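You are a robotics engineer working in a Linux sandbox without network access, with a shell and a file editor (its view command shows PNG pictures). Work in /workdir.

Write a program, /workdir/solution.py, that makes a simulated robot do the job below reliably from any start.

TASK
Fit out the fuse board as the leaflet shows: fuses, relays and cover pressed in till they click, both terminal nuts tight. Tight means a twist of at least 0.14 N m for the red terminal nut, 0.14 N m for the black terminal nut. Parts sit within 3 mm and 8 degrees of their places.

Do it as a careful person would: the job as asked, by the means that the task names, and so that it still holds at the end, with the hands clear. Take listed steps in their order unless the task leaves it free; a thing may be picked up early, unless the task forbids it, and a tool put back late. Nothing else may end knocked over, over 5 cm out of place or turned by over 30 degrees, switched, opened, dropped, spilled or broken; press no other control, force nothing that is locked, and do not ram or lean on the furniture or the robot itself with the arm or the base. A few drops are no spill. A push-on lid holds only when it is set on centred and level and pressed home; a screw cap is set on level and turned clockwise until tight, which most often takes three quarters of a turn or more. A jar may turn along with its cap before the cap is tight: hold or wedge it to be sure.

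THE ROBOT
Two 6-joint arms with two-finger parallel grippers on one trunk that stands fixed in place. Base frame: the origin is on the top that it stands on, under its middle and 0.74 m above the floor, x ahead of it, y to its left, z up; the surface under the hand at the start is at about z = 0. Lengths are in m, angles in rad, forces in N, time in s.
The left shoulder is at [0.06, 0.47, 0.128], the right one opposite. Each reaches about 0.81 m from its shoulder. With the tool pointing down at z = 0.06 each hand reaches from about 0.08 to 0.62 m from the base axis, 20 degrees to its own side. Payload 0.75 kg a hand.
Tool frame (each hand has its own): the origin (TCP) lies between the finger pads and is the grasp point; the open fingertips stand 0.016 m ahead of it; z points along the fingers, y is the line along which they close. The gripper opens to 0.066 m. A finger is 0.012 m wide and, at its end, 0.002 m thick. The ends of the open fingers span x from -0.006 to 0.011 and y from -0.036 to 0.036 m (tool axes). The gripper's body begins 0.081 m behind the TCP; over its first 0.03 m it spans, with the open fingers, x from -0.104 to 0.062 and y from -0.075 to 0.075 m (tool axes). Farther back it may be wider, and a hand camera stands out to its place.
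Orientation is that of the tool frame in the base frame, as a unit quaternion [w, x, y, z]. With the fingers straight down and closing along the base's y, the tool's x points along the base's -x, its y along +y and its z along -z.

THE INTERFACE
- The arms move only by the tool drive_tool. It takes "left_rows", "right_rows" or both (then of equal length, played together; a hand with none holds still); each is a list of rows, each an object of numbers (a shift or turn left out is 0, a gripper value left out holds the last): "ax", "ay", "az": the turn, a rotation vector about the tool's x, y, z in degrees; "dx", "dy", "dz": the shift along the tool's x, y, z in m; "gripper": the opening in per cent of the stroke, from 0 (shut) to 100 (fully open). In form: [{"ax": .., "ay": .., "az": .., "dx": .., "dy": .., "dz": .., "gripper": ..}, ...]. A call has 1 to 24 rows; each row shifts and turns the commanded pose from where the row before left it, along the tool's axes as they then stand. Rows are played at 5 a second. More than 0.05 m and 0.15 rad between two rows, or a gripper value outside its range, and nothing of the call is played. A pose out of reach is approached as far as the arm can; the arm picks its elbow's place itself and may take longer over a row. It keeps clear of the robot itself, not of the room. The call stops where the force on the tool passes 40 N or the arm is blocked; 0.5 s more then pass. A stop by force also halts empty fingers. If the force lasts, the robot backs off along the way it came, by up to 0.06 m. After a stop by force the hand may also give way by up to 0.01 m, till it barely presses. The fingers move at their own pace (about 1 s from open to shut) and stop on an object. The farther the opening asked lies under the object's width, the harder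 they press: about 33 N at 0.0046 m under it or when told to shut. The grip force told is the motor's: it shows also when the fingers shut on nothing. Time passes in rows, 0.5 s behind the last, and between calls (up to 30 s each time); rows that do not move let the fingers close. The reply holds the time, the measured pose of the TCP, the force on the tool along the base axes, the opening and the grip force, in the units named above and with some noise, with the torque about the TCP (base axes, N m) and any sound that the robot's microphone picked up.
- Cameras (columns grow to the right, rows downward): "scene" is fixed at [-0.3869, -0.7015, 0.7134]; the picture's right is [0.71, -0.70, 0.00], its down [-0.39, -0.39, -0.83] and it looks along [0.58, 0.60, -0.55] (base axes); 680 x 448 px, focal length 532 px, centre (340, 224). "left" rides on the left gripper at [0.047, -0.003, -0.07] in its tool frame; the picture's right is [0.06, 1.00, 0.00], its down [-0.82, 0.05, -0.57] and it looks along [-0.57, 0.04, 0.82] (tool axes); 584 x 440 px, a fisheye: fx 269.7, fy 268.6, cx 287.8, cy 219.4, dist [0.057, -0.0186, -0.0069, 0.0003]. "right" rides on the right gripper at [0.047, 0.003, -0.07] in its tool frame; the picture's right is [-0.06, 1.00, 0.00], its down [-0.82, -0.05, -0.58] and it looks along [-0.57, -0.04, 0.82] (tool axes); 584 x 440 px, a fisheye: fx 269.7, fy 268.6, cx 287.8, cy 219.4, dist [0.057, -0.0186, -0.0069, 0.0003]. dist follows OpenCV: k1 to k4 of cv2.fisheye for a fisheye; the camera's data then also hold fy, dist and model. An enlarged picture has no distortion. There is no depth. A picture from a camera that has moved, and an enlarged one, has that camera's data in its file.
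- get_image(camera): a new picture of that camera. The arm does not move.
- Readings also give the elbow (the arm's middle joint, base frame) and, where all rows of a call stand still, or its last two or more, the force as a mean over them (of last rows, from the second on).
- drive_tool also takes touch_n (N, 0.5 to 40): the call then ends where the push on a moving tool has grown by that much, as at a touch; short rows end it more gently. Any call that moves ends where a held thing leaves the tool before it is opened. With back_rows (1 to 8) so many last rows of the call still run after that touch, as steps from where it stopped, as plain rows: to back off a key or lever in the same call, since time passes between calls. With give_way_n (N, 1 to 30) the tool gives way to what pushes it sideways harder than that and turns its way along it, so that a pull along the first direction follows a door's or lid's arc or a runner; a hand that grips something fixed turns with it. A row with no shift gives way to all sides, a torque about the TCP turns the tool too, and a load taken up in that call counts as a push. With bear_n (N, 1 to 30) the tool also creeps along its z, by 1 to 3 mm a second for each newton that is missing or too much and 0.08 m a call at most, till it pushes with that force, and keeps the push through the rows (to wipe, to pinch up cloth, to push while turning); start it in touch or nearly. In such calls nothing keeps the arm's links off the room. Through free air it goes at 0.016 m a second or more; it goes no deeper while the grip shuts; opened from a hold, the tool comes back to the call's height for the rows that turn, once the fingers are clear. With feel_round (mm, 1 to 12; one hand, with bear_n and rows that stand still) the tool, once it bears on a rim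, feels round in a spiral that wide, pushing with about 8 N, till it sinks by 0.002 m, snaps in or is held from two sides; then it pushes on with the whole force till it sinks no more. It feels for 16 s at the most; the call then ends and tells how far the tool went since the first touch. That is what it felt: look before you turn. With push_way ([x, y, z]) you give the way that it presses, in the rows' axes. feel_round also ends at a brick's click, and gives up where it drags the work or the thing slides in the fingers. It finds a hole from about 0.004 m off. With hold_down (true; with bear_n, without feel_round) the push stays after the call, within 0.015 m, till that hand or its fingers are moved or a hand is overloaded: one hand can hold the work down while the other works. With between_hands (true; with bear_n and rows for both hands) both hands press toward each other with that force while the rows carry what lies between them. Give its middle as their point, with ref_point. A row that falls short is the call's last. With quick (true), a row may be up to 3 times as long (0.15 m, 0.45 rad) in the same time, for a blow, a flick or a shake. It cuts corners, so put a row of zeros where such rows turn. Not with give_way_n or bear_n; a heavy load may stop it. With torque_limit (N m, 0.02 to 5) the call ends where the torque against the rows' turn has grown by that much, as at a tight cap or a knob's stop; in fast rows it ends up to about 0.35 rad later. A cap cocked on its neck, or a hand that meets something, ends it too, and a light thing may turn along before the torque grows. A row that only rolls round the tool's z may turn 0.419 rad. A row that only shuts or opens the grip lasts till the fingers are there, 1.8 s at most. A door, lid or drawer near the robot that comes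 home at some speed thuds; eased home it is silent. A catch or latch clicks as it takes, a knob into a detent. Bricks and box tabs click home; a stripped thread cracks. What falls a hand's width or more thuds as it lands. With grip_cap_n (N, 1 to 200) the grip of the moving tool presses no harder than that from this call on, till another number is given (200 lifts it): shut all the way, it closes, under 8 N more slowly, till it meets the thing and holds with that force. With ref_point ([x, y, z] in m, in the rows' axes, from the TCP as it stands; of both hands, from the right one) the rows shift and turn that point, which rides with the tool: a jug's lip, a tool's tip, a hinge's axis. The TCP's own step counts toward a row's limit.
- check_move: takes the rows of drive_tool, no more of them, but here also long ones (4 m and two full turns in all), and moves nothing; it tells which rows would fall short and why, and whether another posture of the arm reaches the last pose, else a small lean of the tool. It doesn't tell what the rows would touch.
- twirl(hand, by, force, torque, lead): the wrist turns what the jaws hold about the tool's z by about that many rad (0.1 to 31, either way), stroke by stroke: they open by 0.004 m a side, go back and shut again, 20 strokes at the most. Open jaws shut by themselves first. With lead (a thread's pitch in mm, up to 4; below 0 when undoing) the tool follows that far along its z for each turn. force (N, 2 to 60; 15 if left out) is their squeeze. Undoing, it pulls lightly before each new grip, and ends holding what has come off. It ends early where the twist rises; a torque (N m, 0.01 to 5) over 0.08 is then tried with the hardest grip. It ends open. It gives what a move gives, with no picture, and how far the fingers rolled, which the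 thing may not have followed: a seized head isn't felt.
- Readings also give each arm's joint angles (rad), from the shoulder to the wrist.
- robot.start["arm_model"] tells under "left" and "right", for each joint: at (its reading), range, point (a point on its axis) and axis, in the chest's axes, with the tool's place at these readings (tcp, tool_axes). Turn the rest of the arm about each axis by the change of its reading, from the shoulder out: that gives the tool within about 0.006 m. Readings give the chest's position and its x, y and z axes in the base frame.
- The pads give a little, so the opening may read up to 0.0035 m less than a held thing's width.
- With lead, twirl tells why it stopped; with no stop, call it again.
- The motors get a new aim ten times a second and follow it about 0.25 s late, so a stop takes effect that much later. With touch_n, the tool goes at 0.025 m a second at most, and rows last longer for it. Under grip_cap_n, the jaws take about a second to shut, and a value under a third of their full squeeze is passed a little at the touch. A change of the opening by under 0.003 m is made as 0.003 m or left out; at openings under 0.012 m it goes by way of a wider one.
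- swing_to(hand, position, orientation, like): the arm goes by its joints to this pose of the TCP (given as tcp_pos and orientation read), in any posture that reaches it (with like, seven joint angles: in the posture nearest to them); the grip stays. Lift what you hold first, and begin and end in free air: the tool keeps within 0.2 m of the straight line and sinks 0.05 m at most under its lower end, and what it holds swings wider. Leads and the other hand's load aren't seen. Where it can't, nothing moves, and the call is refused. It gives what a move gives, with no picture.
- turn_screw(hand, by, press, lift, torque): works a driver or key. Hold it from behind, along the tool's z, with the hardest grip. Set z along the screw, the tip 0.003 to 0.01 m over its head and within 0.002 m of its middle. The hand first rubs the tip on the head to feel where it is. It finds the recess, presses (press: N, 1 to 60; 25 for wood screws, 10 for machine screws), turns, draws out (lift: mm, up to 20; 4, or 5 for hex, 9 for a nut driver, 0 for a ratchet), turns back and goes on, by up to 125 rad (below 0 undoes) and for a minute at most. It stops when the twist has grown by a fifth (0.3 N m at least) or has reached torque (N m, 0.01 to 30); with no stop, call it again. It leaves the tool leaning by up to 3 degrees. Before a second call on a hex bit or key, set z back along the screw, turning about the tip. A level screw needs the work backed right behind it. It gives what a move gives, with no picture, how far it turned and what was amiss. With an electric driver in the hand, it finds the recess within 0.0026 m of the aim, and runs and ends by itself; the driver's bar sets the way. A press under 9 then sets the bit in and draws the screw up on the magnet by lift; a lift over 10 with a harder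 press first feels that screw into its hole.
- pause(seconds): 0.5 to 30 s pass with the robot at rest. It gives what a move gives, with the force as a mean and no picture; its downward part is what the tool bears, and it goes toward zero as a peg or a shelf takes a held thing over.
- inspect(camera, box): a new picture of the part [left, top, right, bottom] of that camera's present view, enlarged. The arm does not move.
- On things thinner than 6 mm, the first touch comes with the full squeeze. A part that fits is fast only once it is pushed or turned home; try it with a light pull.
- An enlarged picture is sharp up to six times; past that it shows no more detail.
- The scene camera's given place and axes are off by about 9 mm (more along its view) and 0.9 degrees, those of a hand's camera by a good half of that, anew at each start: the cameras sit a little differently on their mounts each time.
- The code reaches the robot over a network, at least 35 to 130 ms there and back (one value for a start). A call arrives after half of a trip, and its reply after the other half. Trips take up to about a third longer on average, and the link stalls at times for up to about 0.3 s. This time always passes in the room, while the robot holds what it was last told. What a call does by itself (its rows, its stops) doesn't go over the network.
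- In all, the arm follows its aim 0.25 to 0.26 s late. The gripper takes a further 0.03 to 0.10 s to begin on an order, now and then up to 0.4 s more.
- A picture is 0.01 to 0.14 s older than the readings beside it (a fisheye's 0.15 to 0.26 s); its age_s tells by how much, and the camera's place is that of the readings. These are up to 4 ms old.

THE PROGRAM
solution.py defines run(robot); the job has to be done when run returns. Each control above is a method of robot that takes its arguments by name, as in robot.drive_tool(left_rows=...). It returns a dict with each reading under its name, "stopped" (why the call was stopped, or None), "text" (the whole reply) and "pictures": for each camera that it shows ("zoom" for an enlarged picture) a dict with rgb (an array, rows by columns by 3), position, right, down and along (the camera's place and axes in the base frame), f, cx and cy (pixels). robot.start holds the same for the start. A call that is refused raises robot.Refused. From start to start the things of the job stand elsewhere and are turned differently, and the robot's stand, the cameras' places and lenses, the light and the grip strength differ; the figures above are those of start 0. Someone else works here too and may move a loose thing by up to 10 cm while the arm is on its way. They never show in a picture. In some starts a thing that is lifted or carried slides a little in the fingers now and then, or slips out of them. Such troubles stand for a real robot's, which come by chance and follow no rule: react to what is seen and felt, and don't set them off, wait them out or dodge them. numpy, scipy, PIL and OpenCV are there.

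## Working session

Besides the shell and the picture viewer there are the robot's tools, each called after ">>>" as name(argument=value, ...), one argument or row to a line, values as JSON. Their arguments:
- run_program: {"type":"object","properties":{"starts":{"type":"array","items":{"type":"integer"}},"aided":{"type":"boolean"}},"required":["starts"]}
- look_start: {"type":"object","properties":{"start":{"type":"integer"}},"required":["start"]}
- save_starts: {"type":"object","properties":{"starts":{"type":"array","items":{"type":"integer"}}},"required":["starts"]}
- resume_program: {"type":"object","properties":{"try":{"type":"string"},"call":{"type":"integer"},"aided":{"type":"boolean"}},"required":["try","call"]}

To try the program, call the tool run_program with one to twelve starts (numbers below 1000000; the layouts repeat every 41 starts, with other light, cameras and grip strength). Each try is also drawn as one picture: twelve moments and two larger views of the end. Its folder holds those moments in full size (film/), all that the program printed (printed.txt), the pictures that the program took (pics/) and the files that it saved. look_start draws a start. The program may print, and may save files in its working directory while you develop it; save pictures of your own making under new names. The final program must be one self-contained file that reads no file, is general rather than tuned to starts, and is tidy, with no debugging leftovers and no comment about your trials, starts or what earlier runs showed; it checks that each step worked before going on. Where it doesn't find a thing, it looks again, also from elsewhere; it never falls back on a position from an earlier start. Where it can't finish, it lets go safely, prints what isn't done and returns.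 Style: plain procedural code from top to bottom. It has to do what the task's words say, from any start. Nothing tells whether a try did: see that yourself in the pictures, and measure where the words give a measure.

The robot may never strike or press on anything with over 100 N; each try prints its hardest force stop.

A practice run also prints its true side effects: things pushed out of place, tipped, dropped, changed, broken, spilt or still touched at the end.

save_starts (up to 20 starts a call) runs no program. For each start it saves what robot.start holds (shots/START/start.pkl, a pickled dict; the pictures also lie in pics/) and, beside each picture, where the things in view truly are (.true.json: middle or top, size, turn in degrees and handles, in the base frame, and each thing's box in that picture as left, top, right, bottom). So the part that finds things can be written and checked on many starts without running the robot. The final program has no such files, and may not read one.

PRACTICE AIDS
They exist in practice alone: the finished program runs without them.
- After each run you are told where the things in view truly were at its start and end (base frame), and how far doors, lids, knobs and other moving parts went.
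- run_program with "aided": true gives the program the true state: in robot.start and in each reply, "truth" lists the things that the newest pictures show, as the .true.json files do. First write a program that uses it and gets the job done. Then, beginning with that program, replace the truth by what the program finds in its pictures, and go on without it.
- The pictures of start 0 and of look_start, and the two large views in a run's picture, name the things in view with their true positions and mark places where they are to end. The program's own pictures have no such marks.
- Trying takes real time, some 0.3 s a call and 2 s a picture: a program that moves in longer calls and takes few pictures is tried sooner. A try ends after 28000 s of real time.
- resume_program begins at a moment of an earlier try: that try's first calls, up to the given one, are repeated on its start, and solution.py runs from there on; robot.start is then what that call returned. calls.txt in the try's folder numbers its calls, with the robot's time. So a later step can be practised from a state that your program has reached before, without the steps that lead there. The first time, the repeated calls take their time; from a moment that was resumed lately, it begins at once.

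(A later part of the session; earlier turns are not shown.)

```bash
cd /workdir; cat src/p2*.py src/p3*.py
```

```text
# ---------------------------------------------------------------- cameras

def project(lens, points):
    """Pixels of points given in the fisheye camera's frame."""
    radius = np.maximum(np.hypot(points[..., 0], points[..., 1]), 1e-9)
    angle = np.minimum(np.arctan2(radius, points[..., 2]), 1.45)
    scale = angle * np.polyval(lens.bend, angle ** 2) / radius
    return lens.centre + lens.focal * points[..., :2] * scale[..., None]


def sight_rays(lens, pixels):
    flat = (pixels - lens.centre) / lens.focal
    angle = radius = np.maximum(length(flat), 1e-9)
    for _ in range(8):
        angle = np.minimum(radius / np.polyval(lens.bend, angle ** 2), 1.45)
    return np.concatenate([flat * (np.sin(angle) / radius)[..., None], np.cos(angle)[..., None]], -1)


def camera_pose(arm, joints, errors=None):
    errors = arm.errors if errors is None else errors
    return tool_pose(arm, joints, errors) @ arm.mount @ from_twist(errors[MOUNT])


def pixels_of(view, points):
    return project(view.lens, carry(inverse(view.pose), points))


def point_at_height(view, pixels, height):
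    rays = sight_rays(view.lens, np.asarray(pixels, float)) @ view.pose[:3, :3].T
    return view.pose[:3, 3] + rays * ((height - view.pose[2, 3]) / np.minimum(rays[..., 2:], -1e-3))


def sample(image, pixels):
    pixels = np.asarray(pixels, np.float32)
    values = cv2.remap(image, pixels.reshape(len(pixels), -1, 2), None, cv2.INTER_LINEAR)
    return values.reshape(pixels.shape[:-1] + image.shape[2:])


def blur(image, sigma):
    return cv2.GaussianBlur(image, (0, 0), sigma)


def grown(mask, pixels):
    return cv2.dilate(mask.astype(np.uint8), cv2.getStructuringElement(cv2.MORPH_ELLIPSE, (2 * pixels + 1,) * 2)) > 0


def paint_hull(mask, pixels, value, grow=0):
    hull = cv2.convexHull(np.round(pixels).astype(np.int32))
    cv2.fillConvexPoly(mask, hull, value)
    if grow:
        cv2.polylines(mask, [hull], True, value, 2 * grow)


def finger_points(width, depths, across):
    """For each finger, points on its inner and outer side at these depths behind its tip, in the tool frame."""
    depth, share, outer = grid(depths, across, [0, 1])
    x = (1 - share) * (-0.6 * MM - 0.38 * depth) + share * (9.7 * MM + 0.2 * depth)
    y = width / 2 + np.where(outer, 1.5 * MM + 0.44 * depth, 0.1 * np.maximum(depth - 0.012, 0))
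    return [np.stack([x, sign * y, 16.3 * MM - depth], -1) for sign in (-1, 1)]


def make_view(arm, picture):
    lens = Record(focal=np.array([picture["f"], picture["fy"]]), centre=np.array([picture["cx"], picture["cy"]]),
                  bend=np.r_[picture["dist"][::-1], 1.0])
    rgb = picture["rgb"].astype(np.float32)
    joints = solve_joints(arm, camera_frame(picture) @ inverse(arm.mount), NO_ERRORS)
    view = Record(arm=arm, joints=joints, width=arm.width, lens=lens, rgb=rgb,
                  grey=blur(np.log(rgb.mean(2) + 12), 0.7))
    place_view(view)
    return view


def place_view(view):
    """Work out, with the present calibration, where a view was taken and what the fingers hide."""
    view.pose = camera_pose(view.arm, view.joints)
    view.free = np.zeros(view.grey.shape, np.float32)
    cv2.circle(view.free, tuple(int(c) for c in view.lens.centre), 298, 1, -1)
    tool = tool_pose(view.arm, view.joints)
    for points, side in zip(finger_points(view.width, np.arange(0, 0.08, 0.005), [0, 0.5, 1]), (-1, 1)):
        knuckle = np.stack(grid([0.0, 0.028], side * (view.width / 2 + np.array([0.015, 0.06])), [-0.03, -0.06]), -1)
        for hull in (points, np.vstack([points[-48:], knuckle])):
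            paint_hull(view.free, pixels_of(view, carry(tool, hull)), 0, 2)


def look(arm):
    reply = arm.robot.get_image(camera=arm.name)
    arm.sounds.append(str(reply.get("heard", "")))
    return make_view(arm, reply["pictures"][arm.name])


# ---------------------------------------------------------------- edge models
# A model lists points on edges, with the two faces that meet there and the way the picture
# changes across the edge (1 rising, -1 falling, 0 not used) as an outline and as a crease.

def edge_samples(start, end, first, second, signs, step):
    count = max(1, int(length(end - start) / step))
    return [[*(start + (end - start) * (k + 0.5) / count), *unit(end - start), *first, *second, *signs]
            for k in range(count)]


def prism_edges(corners_mm, bottom_mm, top_mm, top=(1, 0), bottom=(1, 0), sides=(1, 0), step_mm=4):
    corners = np.c_[corners_mm, np.zeros(len(corners_mm))] * MM
    following = np.roll(corners, -1, 0)
    normals = np.cross(unit(following - corners), [0, 0, 1])
    up, samples = np.array([0, 0, 1.0]), []
    low, high = up * bottom_mm * MM, up * top_mm * MM
    for start, end, normal, before in zip(corners, following, normals, np.roll(normals, 1, 0)):
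        samples += edge_samples(start + high, end + high, up, normal, top, step_mm * MM)
        samples += edge_samples(start + low, end + low, normal, -up, bottom, step_mm * MM)
        samples += edge_samples(start + low, start + high, before, normal, sides, step_mm * MM)
    samples = np.array(samples)
    return samples[samples[:, 12:].any(1)]


def box(x, y, half_x, half_y, bottom, top):
    """Lowest and highest corner of a box given in millimetres."""
    return np.array([[x - half_x, y - half_y, bottom], [x + half_x, y + half_y, top]]) * MM


def box_corners(solid):
    return np.stack(grid(*solid.T), -1)


def box_edges(solid, **signs):
    (x0, y0, z0), (x1, y1, z1) = solid / MM
    return prism_edges([(x0, y0), (x1, y0), (x1, y1), (x0, y1)], z0, z1, **signs)


def circle(x, y, radius, count=24):
    angles = np.arange(count) * 2 * np.pi / count
    return np.c_[x + radius * np.cos(angles), y + radius * np.sin(angles)]


def make_model(edges, solids=(), rounding=0.0):
    return Record(edges=np.vstack(edges), solids=np.reshape(solids, (-1, 2, 3)), rounding=rounding)


def finger_model(width):
    """The outlines of both fingers as their hand's camera sees them."""
    lines = [([-0.3, -0.2, 16.3], [-17.2, 4.7, -28.7], [-0.5, -1, 0], 2.5), ([0.7, 0, 16.3], [8.4, 0, 16.3], [0, -1, 0], 1.2),
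             ([9.42, 0, 16.3], [15.85, 14.35, -15.7], [1, 1, 0], 2.0)]
    samples = []
    for mirror in ([1, -1, 1], [1, 1, 1]):
        for start, end, outward, step in lines:
            start, end = (np.array([start, end]) * MM + [0, width / 2, 0]) * mirror
            out = unit(np.cross(end - start, [0.047, 0, -0.069] - start))
            out *= np.sign(out @ np.multiply(outward, mirror))
            toward = np.cross(out, unit(end - start))
            toward *= np.sign(toward @ ([0.047, 0, -0.069] - start))
            samples += edge_samples(start, end, unit(out + toward), unit(out - toward), (1, 0), step * MM)
    return make_model([samples])


def hidden_by(solids, points, eye):
    toward = unit(eye - points) + 1e-9
    crossings = (solids[None] - (points + toward * 1.2 * MM)[:, None, None]) / toward[:, None, None]
    return (crossings.max(2).min(2) > np.maximum(crossings.min(2).max(2), 0)).any(1)


def visible_edges(model, pose, view, free):
    """The edge points in sight: pixels, directions across them, their signs, and how they move with the pose."""
    seen = inverse(view.pose) @ pose
    eye = inverse(seen)[:3, 3]
    points, along, first, second, signs = np.split(model.edges, [3, 6, 9, 12], 1)
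    facing = [(unit(eye - points) * face).sum(1) for face in (first, second)]
    outline = (facing[0] > 0) != (facing[1] > 0)
    sign = np.where(outline, signs[:, 0], signs[:, 1] * (np.minimum(*facing) > 0.25))
    pixels = project(view.lens, carry(seen, points))
    keep = (sign != 0) & (sample(free, pixels) > 0.99) & (pixels > 4).all(1) & (pixels < np.array(free.shape[::-1]) - 5).all(1)
    keep[keep] = ~hidden_by(model.solids, points[keep], eye)
    away = np.where(outline[:, None], second + first, second - first)[keep]
    points, pixels = points[keep], pixels[keep]
    motion = np.stack([project(view.lens, carry(seen, points + 1e-6 * e)) - pixels for e in np.eye(3)], -1) / 1e-6
    across = unit(np.einsum("nij,nj->ni", motion, along[keep]))[:, ::-1] * [1, -1]
    across *= np.sign(np.einsum("ni,nij,nj->n", across, motion, away))[:, None]
    slope = np.einsum("ni,nij->nj", across, motion)
    pixels = pixels + across * (model.rounding * outline[keep] * length(slope))[:, None]
    return Record(pixels=pixels, across=across, sign=sign[keep], outline=outline[keep],
                  slopes=np.c_[np.cross(points, slope), slope])


def edge_offsets(image, edges, reach, faintest):
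    """How far the picture's edge lies from each edge point, in pixels; NaN where there is none."""
    if len(edges.pixels) == 0:
        return np.zeros(0)
    steps = np.arange(-reach - 1, reach + 1.1, 0.5)
    line = edges.pixels[:, None] + steps[:, None] * edges.across[:, None]
    along = edges.across[:, None, ::-1] * [1, -1]
    profile = sum(sample(image, line + k * along) for k in (-1.2, 0, 1.2)) / 3
    rise = profile[:, 2:] - profile[:, :-2]
    rise = length(rise) if rise.ndim == 3 else rise * edges.sign[:, None]
    peak = (rise[:, 1:-1] >= rise[:, :-2]) & (rise[:, 1:-1] > rise[:, 2:]) & (rise[:, 1:-1] > faintest)
    merit = peak * np.sqrt(np.abs(rise[:, 1:-1])) * np.exp(-(steps[2:-2] / reach) ** 2)
    rows, best = np.arange(len(rise)), merit.argmax(1)
    left, middle, right = (rise[rows, best + k] for k in range(3))
    offsets = steps[best + 2] + 0.25 * (left - right) / np.minimum(left - 2 * middle + right, -1e-9)
    return np.where(peak.any(1), offsets, np.nan)


def fit_edges(model, pose, shots, reaches, spread, faintest=0.03, axes=None):
    """Fit a model to (view, image, free mask) shots. spread: how far the pose may go, as a twist in some pose's axes."""
    turn = np.eye(6) if axes is None else np.kron(np.eye(2), (inverse(axes) @ pose)[:3, :3])
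    start, prior = pose, turn.T / np.square(spread) @ turn
    for reach in reaches:
        found = [visible_edges(model, pose, view, free) for view, _, free in shots]
        offsets = np.concatenate([edge_offsets(shot[1], edges, reach, faintest) for shot, edges in zip(shots, found)])
        slopes = np.vstack([edges.slopes for edges in found])[np.isfinite(offsets)]
        total, offsets = len(offsets), offsets[np.isfinite(offsets)]
        gone, step = to_twist(inverse(start) @ pose), np.zeros(6)
        for _ in range(4):
            weights = 1 / (1 + ((offsets - slopes @ step) / max(0.5, reach / 4)) ** 2) / (0.3 + reach / 4) ** 2
            knowledge = slopes.T * weights @ slopes
            step = np.linalg.solve(knowledge + prior, slopes.T * weights @ offsets - prior @ gone)
        pose = pose @ from_twist(step)
    matched = int((np.abs(offsets - slopes @ step) < 0.7).sum())
    return Record(pose=pose, knowledge=knowledge, matched=matched, share=matched / max(total, 1))


def search_edges(model, guesses, shot, reach, count=3):
    """Slide each guessed pose over the picture; return the few poses whose edges then lie best."""
    view, image, free = shot
    soft = blur(image, 2.0)
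    gradients = [cv2.Sobel(soft, -1, *order) / 8 * free for order in ((1, 0), (0, 1))]
    moves = np.stack(grid(*[np.arange(-reach, reach + 1, 2.0)] * 2), -1)
    results = []
    for guess in guesses:
        edges = visible_edges(model, guess, view, np.ones_like(free))
        some = slice(None, None, len(edges.pixels) // 120 + 1)
        spots, across = edges.pixels[some] + moves[:, None], (edges.across * edges.sign[:, None])[some]
        if len(across):
            rise = sample(gradients[0], spots) * across[:, 0] + sample(gradients[1], spots) * across[:, 1]
            scores = np.clip(rise, -0.06, 0.06).mean(1)
            before, after = sight_rays(view.lens, edges.pixels.mean(0) + np.array([[0, 0], moves[scores.argmax()]]))
            turn = from_twist(np.r_[np.cross(before, after), 0, 0, 0])
            results.append((scores.max(), view.pose @ turn @ inverse(view.pose) @ guess))
    return [pose for _, pose in sorted(results, key=lambda result: -result[0])[:count]]


# ---------------------------------------------------------------- the things of the job
# The board's frame has its origin on the table under the board's middle, x toward the studs
# and y toward the back row. Sizes are in millimetres.

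SLOTS = [(-106 + 33 * column, row) for row in (24, -24) for column in range(4)]
SOCKETS = [(40, -26), (40, 26)]
STUDS = [(110, -36), (110, 36)]
BOARD_BASE = box(0, 0, 139.6, 71.5, 0, 17.9)
BOARD_TABS = [box(side * 150.7, 0, 11.1, 11.9, 0, 3.9) for side in (-1, 1)]
HOUSINGS = ([box(x, y, 6.58, 17.9, 26, 38.45) for x, y in SLOTS]
            + [box(x, y, 17.55, 14.6, 26, 41.4) for x, y in SOCKETS])
BOARD = make_model(
    [box_edges(solid, bottom=(0, 0), sides=(0, 0), step_mm=5) for solid in [BOARD_BASE, *BOARD_TABS]]
    + [box_edges(solid, top=(1, -1), sides=(0, 0), step_mm=3.2) for solid in HOUSINGS]
    + [box_edges(solid, top=(-1, crease), bottom=(0, 0), sides=(0, 0), step_mm=step) for solid, crease, step in
       [(box(-28, 0, 100, 60, 20, 24), 0, 5), (box(131.7, -18.1, 5, 2.5, 17, 17.9), -1, 2.5)]]
    + [prism_edges(circle(*stud, radius), 20, top, top=(-1, crease), bottom=(0, 0), sides=(0, 0))
       for stud, radius, top, crease in [(STUDS[0], 8.05, 29.4, -1), (STUDS[1], 13.1, 26.9, 0)]],
    [BOARD_BASE, *HOUSINGS])
BOARD_OUTLINE = make_model([box_edges(BOARD_BASE, step_mm=5)] + [box_edges(solid, step_mm=12) for solid in HOUSINGS],
                           BOARD.solids)
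BOARD_SOLIDS = ([box(0, 0, 140, 72, 0, 20), box(-28, 0, 100, 60, 0, 26), box(0, 0, 162, 12, 0, 4.5), *HOUSINGS]
                + [box(0, 0, 155, 4, 0, 7)] + [box(x, y, half, half, 0, top) for x, y in STUDS for half, top in ((13, 29.5), (3, 43))])
RACK_SOLIDS = [box(-280, -10, 75, 60, 0, 6)] + [box(x, y, 6.6, 17.9, 0, 19) for x, y in
                                                zip(*grid(-332.5 + 35 * np.arange(4), [20.5, -40.5]))]

# The leaflet's frame has its origin under the sheet's middle and y pointing away from the reader.
LEAFLET_SHEET = shift(y=-0.0965) @ spin(X, 63.2 * DEG)
LEAFLET_FACE = box(0, 150, 215, 152, 0, 0)
LEAFLET_SOLID = box(0, 150, 215, 155, -150, 2)


def rectangle(half_x, half_y):
    return np.array([(-half_x, -half_y), (half_x, -half_y), (half_x, half_y), (-half_x, half_y)])


def make_kind(name, core, half_height, rounding, legs, **more):
    """A kind of part, in a frame at the middle of the body that is gripped, with z up as it sits on the board.

    core and half_height: the body without its rounded edges; legs: boxes for the rest of the part.
    rest: its pose on the table; ends: the turns that leave its body looking the same;
    entry: how far above its seat it meets the board; catch: where it sticks if it is off centre.
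    """
    hull = np.vstack([np.c_[core, np.full(len(core), z)] for z in (-half_height, half_height)]) * MM
    half = hull.max(0) + rounding * MM
    solids = [np.array([-half, half]), *legs]
    skin = [np.stack(grid(*[np.linspace(low, high, int((high - low) / 0.02) + 2) for low, high in solid.T]), -1) for solid in solids]
    lying = [shift(z=half[0]) @ spin(Y, 90 * DEG)] if name in ("relay", "terminal nut") else []
    return Record(name=name, rests=[more["rest"], *lying], half=half, hull=hull, solids=solids, skin=np.vstack(skin), **more,
                  model=make_model([prism_edges(core, -half_height, half_height, step_mm=1.5)], (), rounding * MM),
                  legs=make_model([box_edges(leg, step_mm=1.5) for leg in legs], solids[:1]))


FUSE = make_kind("fuse", rectangle(3.2, 13.2), 9.2, 1.3, [box(0, y, 0.4, 4, -23.5, -10.5) for y in (-8, 8)],
                 rest=shift(z=4.5 * MM) @ spin(Y, 90 * DEG), ends=spin(Y, np.arange(2) * np.pi), entry=12.5 * MM, catch=12 * MM)
RELAY = make_kind("relay", rectangle(13.2, 10.2), 12.2, 0.8, [box(0, 0, 10.7, 9.3, -23, -13)],
                  rest=shift(z=23 * MM), ends=spin(Y, np.arange(4) * np.pi / 2), entry=15.5 * MM, catch=5 * MM)
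NUT = make_kind("terminal nut", circle(0, 0, 11.1), 5.3, 0.7, [box(0, 0, 7, 7, -10, -6)],
                rest=shift(z=10 * MM), ends=spin(Y, np.arange(2) * np.pi), entry=13.1 * MM, catch=12.5 * MM)
COVER = make_kind("cover", rectangle(23.5, 5.5), 6.5, 1.5, [box(0, 0, 103.5, 63.5, -57, -8)],
                  rest=shift(z=57 * MM), ends=spin(Y, np.zeros(1)), entry=6 * MM, catch=6 * MM)
NUT_HOLE = make_model([prism_edges(circle(0, 0, 3.2), 5, 6, top=(1, 1), bottom=(0, 0), sides=(0, 0))])
COVER.model = make_model([box_edges(COVER.solids[1], step_mm=3)])

# What the leaflet asks for, in its order: colour, kind and seat on the board.
FUSE_COLOURS = ["blue", "red", "orange", "green", "yellow", "green", "yellow", "orange"]
STEPS = ([(colour, FUSE, (*slot, 49.2)) for colour, slot in zip(FUSE_COLOURS, SLOTS)]
         + [(colour, RELAY, (*socket, 49)) for colour, socket in zip(("cream", "black"), SOCKETS)]
         + [(colour, NUT, (*stud, 39.4)) for colour, stud in zip(("black", "red"), STUDS)]
         + [("clear", COVER, (-28, 0, 77))])
```

```bash
cd /workdir; cat src/p5*.py src/p9*.py; cat dev/xd.py dev/rec.py
```

```text
# ---------------------------------------------------------------- calibration on the board

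def misfits(arm, sightings, values):
    """How badly a place of the board and a set of the arm's errors explain each sighting."""
    joints, errors = np.array([s.joints for s in sightings]), values[3:]
    tools = tool_pose(arm, joints, errors)
    objects = np.where(np.array([s.of_board for s in sightings])[:, None, None], on_table(*values[:3]), tools)
    seen = tools @ arm.mount @ from_twist(errors[MOUNT]) @ np.array([s.seen for s in sightings])
    return np.einsum("nij,nj->ni", np.array([s.weight for s in sightings]), to_twist(inverse(seen) @ objects))


def calibrate(job):
    """Find the board's place and the arms' errors that best explain all sightings of the board and the fingers."""
    values = np.r_[job.board_place, job.arms[0].errors, job.arms[1].errors]
    prior = np.r_[1, 1, 1, ERROR_SPREAD ** -2, ERROR_SPREAD ** -2]
    for tolerated in (1000, 15, 5):
        normal, pull = np.diag(prior), -prior * np.r_[0, 0, 0, values[3:]]
        for arm, own in zip(job.arms, (np.r_[0:25], np.r_[0:3, 25:47])):
            sightings = [s for s in job.sightings if s.arm is arm]
            if sightings:
                now = misfits(arm, sightings, values[own])
                slopes = np.stack([misfits(arm, sightings, values[own] + 1e-6 * e) - now for e in np.eye(25)], -1) / 1e-6
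                trust = 1 / (1 + (length(now) / tolerated) ** 2)
                normal[np.ix_(own, own)] += np.einsum("n,nki,nkj->ij", trust, slopes, slopes)
                pull[own] -= np.einsum("n,nki,nk->i", trust, slopes, now)
        values = values + np.linalg.solve(normal, pull)
    job.board_place, job.board = values[:3], on_table(*values[:3])
    job.arms[0].errors, job.arms[1].errors = values[3:].reshape(2, -1)


def add_sighting(job, view, fit, of_board):
    floor = np.diag(np.r_[[0.08 * DEG] * 3, [0.3 * MM if of_board else 0.1 * MM] * 3] ** 2)
    doubt = 4 * inverse(fit.knowledge + np.eye(6)) + floor
    job.sightings.append(Record(arm=view.arm, joints=view.joints, of_board=of_board,
                                seen=inverse(view.pose) @ fit.pose, weight=np.linalg.cholesky(inverse(doubt)).T))


def sight_fingers(job, view):
    """Calibrate the camera's mount on the open fingers."""
    model, shot, tool = finger_model(view.width), (view, view.grey, np.ones_like(view.free)), tool_pose(view.arm, view.joints)
    depth, turn = grid(np.arange(-15, 16, 3) * MM, np.array([-1.5, 0, 1.5]) * DEG)
    fits = [fit_edges(model, guess, [shot], [6, 4, 3, 2, 1.5], np.r_[[0.02] * 3, [0.005] * 3], 0.1)
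            for guess in search_edges(model, tool @ shift(z=depth) @ spin(Z, turn), shot, 44)]
    best = max(fits, key=lambda fit: fit.matched)
    if best.share > 0.6:
        add_sighting(job, view, best, False)
    return best


def fit_board(job, view, wide=False):
    """Where the board is as this view has it, or None."""
    free = view.free.copy()
    for part in job.parts:
        if part.pose is not None and part.kind is not COVER:
            pose = tool_pose(view.arm, view.joints) @ view.arm.in_hand if part is view.arm.held else part.pose
            paint_hull(free, pixels_of(view, carry(pose, part.kind.skin)), 0, 2)
    shot = view, view.grey, free

    def best_fit(guesses):
        fits = [fit_edges(BOARD, guess, [shot], [5, 4, 3, 3, 2, 2, 1.5], np.r_[[0.05] * 3, [0.02] * 3]) for guess in guesses]
        return max(fits, key=lambda fit: fit.matched * fit.share)

    if len(visible_edges(BOARD, job.board, view, free).pixels) < (330 if wide else 140):
        return None
    if wide:
        height, yaw = grid(np.arange(-2, 3) * 0.008, np.arange(-4, 5) * 2 * DEG)
        best = best_fit(search_edges(BOARD_OUTLINE, job.board @ shift(z=height) @ spin(Z, yaw), shot, 44, 4))
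        best = best_fit(best.pose @ shift(x=np.array([-0.033, 0, 0.033])))
    else:
        best = best_fit([job.board, *search_edges(BOARD, [job.board], shot, 8)])
    return best if best.share > 0.62 and best.matched > 100 else None


# ---------------------------------------------------------------- maps of the table

MAP_STEP = 0.003
MAP_X, MAP_Y = np.arange(-0.1, 0.72, MAP_STEP), np.arange(-0.62, 0.68, MAP_STEP)


def table_map(views, images, height):
    """The views' images laid on a level plane and merged; rows run along x and columns along y."""
    points = np.stack(np.meshgrid(MAP_X, MAP_Y, [height], indexing="ij"), -1)[:, :, 0]
    total, weights = 0, 0
    for view, image in zip(views, images):
        pixels = pixels_of(view, points)
        weight = sample(view.free, pixels) * unit(view.pose[:3, 3] - points)[..., 2] ** 6
        total, weights = total + weight * sample(image, pixels), weights + weight
    return (total / (weights + 0.002)).astype(np.float32)


def best_rectangle(evidence, size, yaws, region):
    """The place and turn at which a rectangle stands out most from its surroundings in a table map."""
    x, y = np.meshgrid(MAP_X, MAP_Y, indexing="ij")
    allowed = (x > region[0]) & (x < region[1]) & (y > region[2]) & (y < region[3])
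    reach = np.arange(-70, 71) * MAP_STEP
    best = -np.inf, None
    for yaw in yaws:
        along = np.abs(reach[:, None] * np.cos(yaw) + reach * np.sin(yaw)) - size[0] / 2
        across = np.abs(reach * np.cos(yaw) - reach[:, None] * np.sin(yaw)) - size[1] / 2
        beyond = np.maximum(along, across)
        inside, around = beyond < 0, (beyond > 0) & (beyond < 0.02)
        kernel = (inside / inside.sum() - 0.7 * around / around.sum()).astype(np.float32)
        scores = np.where(allowed, cv2.filter2D(evidence, -1, kernel), -np.inf)
        if scores.max() > best[0]:
            best = scores.max(), np.array([x.flat[scores.argmax()], y.flat[scores.argmax()], yaw])
    return best


def find_leaflet(job, views):
    """Find the leaning plane on which the views agree about the print, and the sheet's place along it."""
    across, up = np.meshgrid(np.arange(-0.48, 0.48, 0.008), np.arange(0.025, 0.28, 0.008))
    points = np.stack([across, up, 0 * up], -1)
    prints = [np.clip(blur(view.grey, 2) - blur(view.grey, 7), -0.15, 0.15) * (blur(view.free, 7) > 0.97) for view in views]

    def agreement(x, yaw):
        spots = carry(on_table(x, 0, yaw) @ LEAFLET_SHEET, points)
        seen = np.array([sample(image, pixels_of(view, spots)) for view, image in zip(views, prints)])
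        columns = ((seen.sum(0) ** 2 - (seen ** 2).sum(0)) / np.maximum((seen != 0).sum(0), 1)).sum(0)
        return np.convolve(columns, np.ones(52), "same")

    x, yaw = 0.6, -90 * DEG
    for step, count in ((0.014, 10), (0.004, 3)):
        steps = np.arange(-count, count + 1) * step
        x, yaw = max(zip(*grid(x + steps, yaw + 3.5 * steps[np.abs(steps) < 0.08])), key=lambda place: agreement(*place).max())
    sums = agreement(x, yaw)
    sheet = on_table(x, 0, yaw) @ shift(x=across[0, sums > 0.95 * sums.max()].mean()) @ LEAFLET_SHEET
    job.fixtures["leaflet"], job.leaflet_found = (sheet, [LEAFLET_SOLID]), True


# ---------------------------------------------------------------- looking around

def darkness(view):
    return np.clip((np.percentile(view.grey, 80) - view.grey) / 0.8, 0, 1)


def sight_board(job, view):
    """Let a view improve the calibration, if the board or the open fingers show in it."""
    seen = [sighting.of_board for sighting in job.sightings if sighting.arm is view.arm]
    if seen.count(False) < 3 and view.width > 0.06:
        sight_fingers(job, view)
        calibrate(job)
        place_view(view)
    if "board" not in job.fixtures:
        evidence = table_map([view], [darkness(view)], 0.02)
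        _, job.board_place = best_rectangle(evidence, (0.28, 0.144), np.arange(-126, -53, 3) * DEG, (0.15, 0.5, -0.3, 0.3))
        job.board = on_table(*job.board_place)
    fit = fit_board(job, view, wide=seen.count(True) < 3)
    if fit is not None:
        add_sighting(job, view, fit, True)
        calibrate(job)
        job.fixtures["board"] = job.board, BOARD_SOLIDS + RACK_SOLIDS
        place_view(view)
    return fit


def glance(job, arm, target, distance, slants, unlike=(), room=0.02):
    """Look at a point from the handiest free place, and from another side than the given views. None if there is none."""
    joints, eyes = viewpoints(arm, target, distance, slants)
    costs = effort(arm.joints, joints) + 0.3 / (joint_room(joints) + 0.2)
    for view in unlike:
        costs += 60 * np.maximum(unit(eyes - target) @ unit(view.pose[:3, 3] - target) - 0.75, 0)
    obstacles, order = obstacles_for(job, arm, planning=True), np.argsort(costs)
    for first in range(0, len(order), 40):
        some = order[first:first + 40]
        sight_lines = target + np.linspace(0.03 / distance, 1, 14)[:, None] * (eyes[some] - target)[:, None]
        free = clearance(arm, joints[some], STROKE, obstacles, load_of(arm)) > room
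        free &= (gaps(sight_lines, 0, obstacles) > 0.004) | (gaps(target[None, None], 0, obstacles, -1) < -0.012)
        if free.any():
            use(job, arm)
            travel(job, arm, joints[some[free.argmax()]], None if arm.held else STROKE)
            view = look(arm)
            sight_board(job, view)
            view.balanced, view.blobs, view.target = balanced(job, view), {}, target
            return view
    return None


def survey(job):
    """Calibrate both arms on the board and find the leaflet. Returns the views taken."""
    job.fixtures = {"leaflet": (on_table(0.47, 0, -90 * DEG) @ LEAFLET_SHEET, [LEAFLET_SOLID * [2.5, 1, 1]]),
                    "unseen": (np.eye(4), [box(300, 0, 400, 700, -70, 70)])}
    views = []
    for arm in job.arms:
        own = []
        for _ in range(9):
            seen = sum(sighting.of_board and sighting.arm is arm for sighting in job.sightings)
            if seen >= 4:
                break
            target = job.board[:3, 3] + [0, 0, 0.03] if seen else np.r_[job.random.normal([0.3, -0.03], 0.02 * len(own)), 0]
            view = glance(job, arm, target, 0.23 if seen else 0.35, [10, 25, 40] if seen else [5, 15], own[-3:])
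            own += [view] if view else []
        if seen < 2:
            raise Setback(f"the {arm.name} hand's camera does not find the board")
        views += own + [glance(job, arm, np.array([0.56, 0.08 * arm.side, 0.08]), 0.36, [35, 50])]
    views = [view for view in views if view]
    for view in views:
        place_view(view)
    find_leaflet(job, views)
    del job.fixtures["unseen"]
    return views


# ---------------------------------------------------------------- the job

def name_of(part):
    return f"the {part.colour} {part.kind.name}"


def fit_part(job, part):
    plan = fetch(job, part)
    put_in(job, plan.arm, plan.goal)
    if part.kind is NUT:
        screw_down(plan.arm, plan.goal)
    part.fitted = True
    let_go(plan.arm)
    part.pose = plan.goal


def free_hands(job):
    """After a setback: put a held part back where it was taken, note a lost one, and lift the hands clear."""
    for arm in job.arms:
        part, tool = arm.held, tool_pose(arm)
        try:
            if holds(arm):
                if tool[2, 3] < 0.1:
                    creep(arm, shift(z=0.03) @ tool)
                set_down(job, arm, arm.plan.start)
            elif part is not None:
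                part.pose, part.last_place, arm.held = None, tool[:3, 3] * [1, 1, 0], None
                set_fingers(arm, arm.plan.opening)
                glide(arm, shift(z=0.03) @ tool)
        except Setback as setback:
            print(f"Could not put {name_of(part)} back: {setback}.")


def persist(job, what, step, tries):
    """Do a step, and try again after a setback. Tells whether it worked."""
    for _ in range(tries):
        try:
            if not any(arm.held for arm in job.arms):
                step()
                return True
        except (Setback, job.robot.Refused, ValueError) as setback:
            print(f"Setback with {what}: {setback}.")
        free_hands(job)
    return False


def make_job(robot):
    sounds = []
    parts = [Record(colour=colour, kind=kind, seat=seat, pose=None, last_place=None, fitted=False, scale=1, sureness=0, views=[None])
             for colour, kind, seat in STEPS]
    return Record(robot=robot, arms=[make_arm(robot, "left", 1, sounds), make_arm(robot, "right", -1, sounds)], parts=parts,
                  sightings=[], board_place=np.zeros(3), leaflet_found=False, random=np.random.default_rng(0))


def run(robot):
    job = make_job(robot)
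    if persist(job, "the first look round", lambda: search(job, job.parts, survey(job)), 3):
        for part in job.parts:
            persist(job, name_of(part), lambda: part.fitted or fit_part(job, part), 10)
            if not (part.fitted and persist(job, "a loose part", lambda: press_again(job, part.pose[:3, 3]), 2)):
                break
    for arm in job.arms:
        persist(job, f"the {arm.name} arm's way back", lambda: travel(job, arm, arm.rest), 3)
    undone = [name_of(part) for part in job.parts if not part.fitted]
    if latched(job.arms[0]) < sum(part.fitted and part.kind is not NUT for part in job.parts):
        undone.append("a part that has come loose")
    print(f"Not done: {', '.join(undone)}." if undone else "The fuse board is fitted out.")
import traceback as _tb
def _wrap(name,before=None,after=None):
    f=globals()[name]
    def g(*a,**k):
        if before: before(*a,**k)
        t0=_tm.process_time(); r=f(*a,**k); g.dt=_tm.process_time()-t0
        if after: after(r,*a,**k)
        return r
    globals()[name]=g
_J=Record()
def _n(): return f'{_J.job.robot.n}@{_J.job.robot.t:.0f}'
def _st(arm,k):
    if getattr(_J,'seen',None) is not None: print('   ',k,_n(),tw(inverse(_J.seen@spin(Z,0))@tool_pose(arm)@arm.in_hand),latched(arm),str(arm.stopped)[:60] if arm.stopped else '')
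_wrap('make_job',None,lambda r,*a:setattr(_J,'job',r))
_wrap('fit_part',lambda job,p:(checkpoint(job),print('PART',job.parts.index(p) if 0 else [q is p for q in job.parts].index(True),p.colour,p.kind.name,_n())))
_wrap('examine',None,lambda r,job,p:print('  exam',_n(),None if p.pose is None else (p.pose[:3,3]*1000,'zaxis',p.pose[:3,2],'sure',round(p.sureness,2))))
_wrap('search',None,lambda r,job,w,v,c=None:print('  search',_n(),len(_V),'missing',[p.colour+p.kind.name for p in job.parts if p.pose is None]))
_wrap('plan_setting_down',None,lambda r,job,p:print('  stage',r and tw(r.goal),'cpu %.0f'%plan_setting_down.dt))
_wrap('pick_up',lambda job,pl:print('  pick',_n(),pl.arm.name,'cost %.1f'%pl.cost,tw(pl.grip),round(pl.opening,3)),lambda r,job,pl:print('    refit',tw(inverse(pl.start)@pl.part.pose),'w',pl.arm.width))
_wrap('measure_in_hand',lambda job,arm,v:setattr(_J,'h',arm.in_hand),lambda r,job,arm,v:print('    inhand',_n(),r and round(r.share,2),tw(inverse(_J.h)@arm.in_hand)))
_wrap('line_up',None,lambda r,job,arm,seat,h,t=None:(setattr(_J,'seen',r),t and (print('    board',(r-seat)[:3,3]*1000),_st(arm,'lined'))))
_wrap('creep',None,lambda r,arm,g:_sys._getframe(2).f_code.co_name=='put_in' and _st(arm,'crept'))
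_wrap('feel_round',None,lambda r,arm:_st(arm,'felt'))
_wrap('press_home',None,lambda r,arm,d:_st(arm,'pressed'))
_wrap('twist_home',None,lambda r,arm:print('    twist',_n(),r))
_wrap('free_hands',lambda job:(_tb.print_exc(file=_sys.stdout) if _sys.exc_info()[0] else None,print('  RECOVER',_n())))
_run=run
def run(robot):
    robot=Rec(robot)
    try: _run(robot)
    finally:
        dump_views(robot); L=open('log.txt').read()
        print('END t',robot.t,'calls',robot.n,'pics',len(_V),{k:L.count(k) for k in('thud','pop','crack','left the tool','snap')})
import pickle as _pk, time as _tm, os as _os, sys as _sys
np.set_printoptions(precision=2,suppress=True,linewidth=200,legacy="1.25")
_KINDS=dict(F=FUSE,R=RELAY,N=NUT,C=COVER); _V=[]
class Rec:
    """dev: logs every call and reply"""
    def __init__(s,robot,n=0): s._r=robot; s.start=robot.start; s.Refused=robot.Refused; s.t=0; s.n=n; s.f=open('log.txt','w'); s.zooms=[]
    def __getattr__(s,n):
        f=getattr(s._r,n)
        def g(**kw):
            s.n+=1; r=f(**kw); s.t=r.get('t',s.t)
            h='right' if 'right_rows' in kw or 'right' in (kw.get('hand'),kw.get('camera')) else 'left'
            fr=_sys._getframe(1); who=[]
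            while fr and len(who)<6: who.append(fr.f_code.co_name); fr=fr.f_back
            odd=[l for l in r['text'].split('\n') if not l.startswith(('t:','left','right','chest','stops so'))] if n!='get_image' else ''
            print(s.n,s.t,n,h,'<'.join(w for w in who if w not in('drive','follow','<module>')),{k:(len(v) if 'rows' in k else v) for k,v in kw.items()},*[r.get(h+k,'') for k in('_tcp_pos','_wrist_force','_wrist_torque','_grip_width')],odd,file=s.f,flush=True)
            return r
        return g
def pack(v): return dict(arm=v.arm.name,joints=v.joints,width=v.width,lens=v.lens,rgb=v.rgb.astype(np.uint8))
_look=look
def look(arm):
    v=_look(arm); _V.append(dict(pack(v),n=arm.robot.n,tag=_sys._getframe(1).f_code.co_name,errors=arm.errors.copy(),held=arm.held and (arm.held.colour,arm.held.kind.name),in_hand=arm.in_hand)); return v
def tw(p): return to_twist(p)*np.repeat([57.3,1000],3)
def dump_views(robot): _pk.dump((dict(robot.start),_V),open('views.pkl','wb'))
class _P(_pk.Pickler):
    def persistent_id(s,o):
        if isinstance(o,Rec): return 'robot'
        if isinstance(o,Record):
            if hasattr(o,'rgb'): return 'view'
            for k,v in _KINDS.items():
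                if o is v: return k
def checkpoint(job,note=''):
    n=job.arms[0].robot.n; _P(open(f'ck{n}.pkl','wb')).dump(job); print('CK',n,note)
def restore(robot,run,n):
    robot=Rec(robot,n)
    class U(_pk.Unpickler):
        def persistent_load(s,k): return robot if k=='robot' else None if k=='view' else _KINDS[k]
    return robot,U(open(f'/workdir/runs/{run}/ck{n}.pkl','rb')).load()
```

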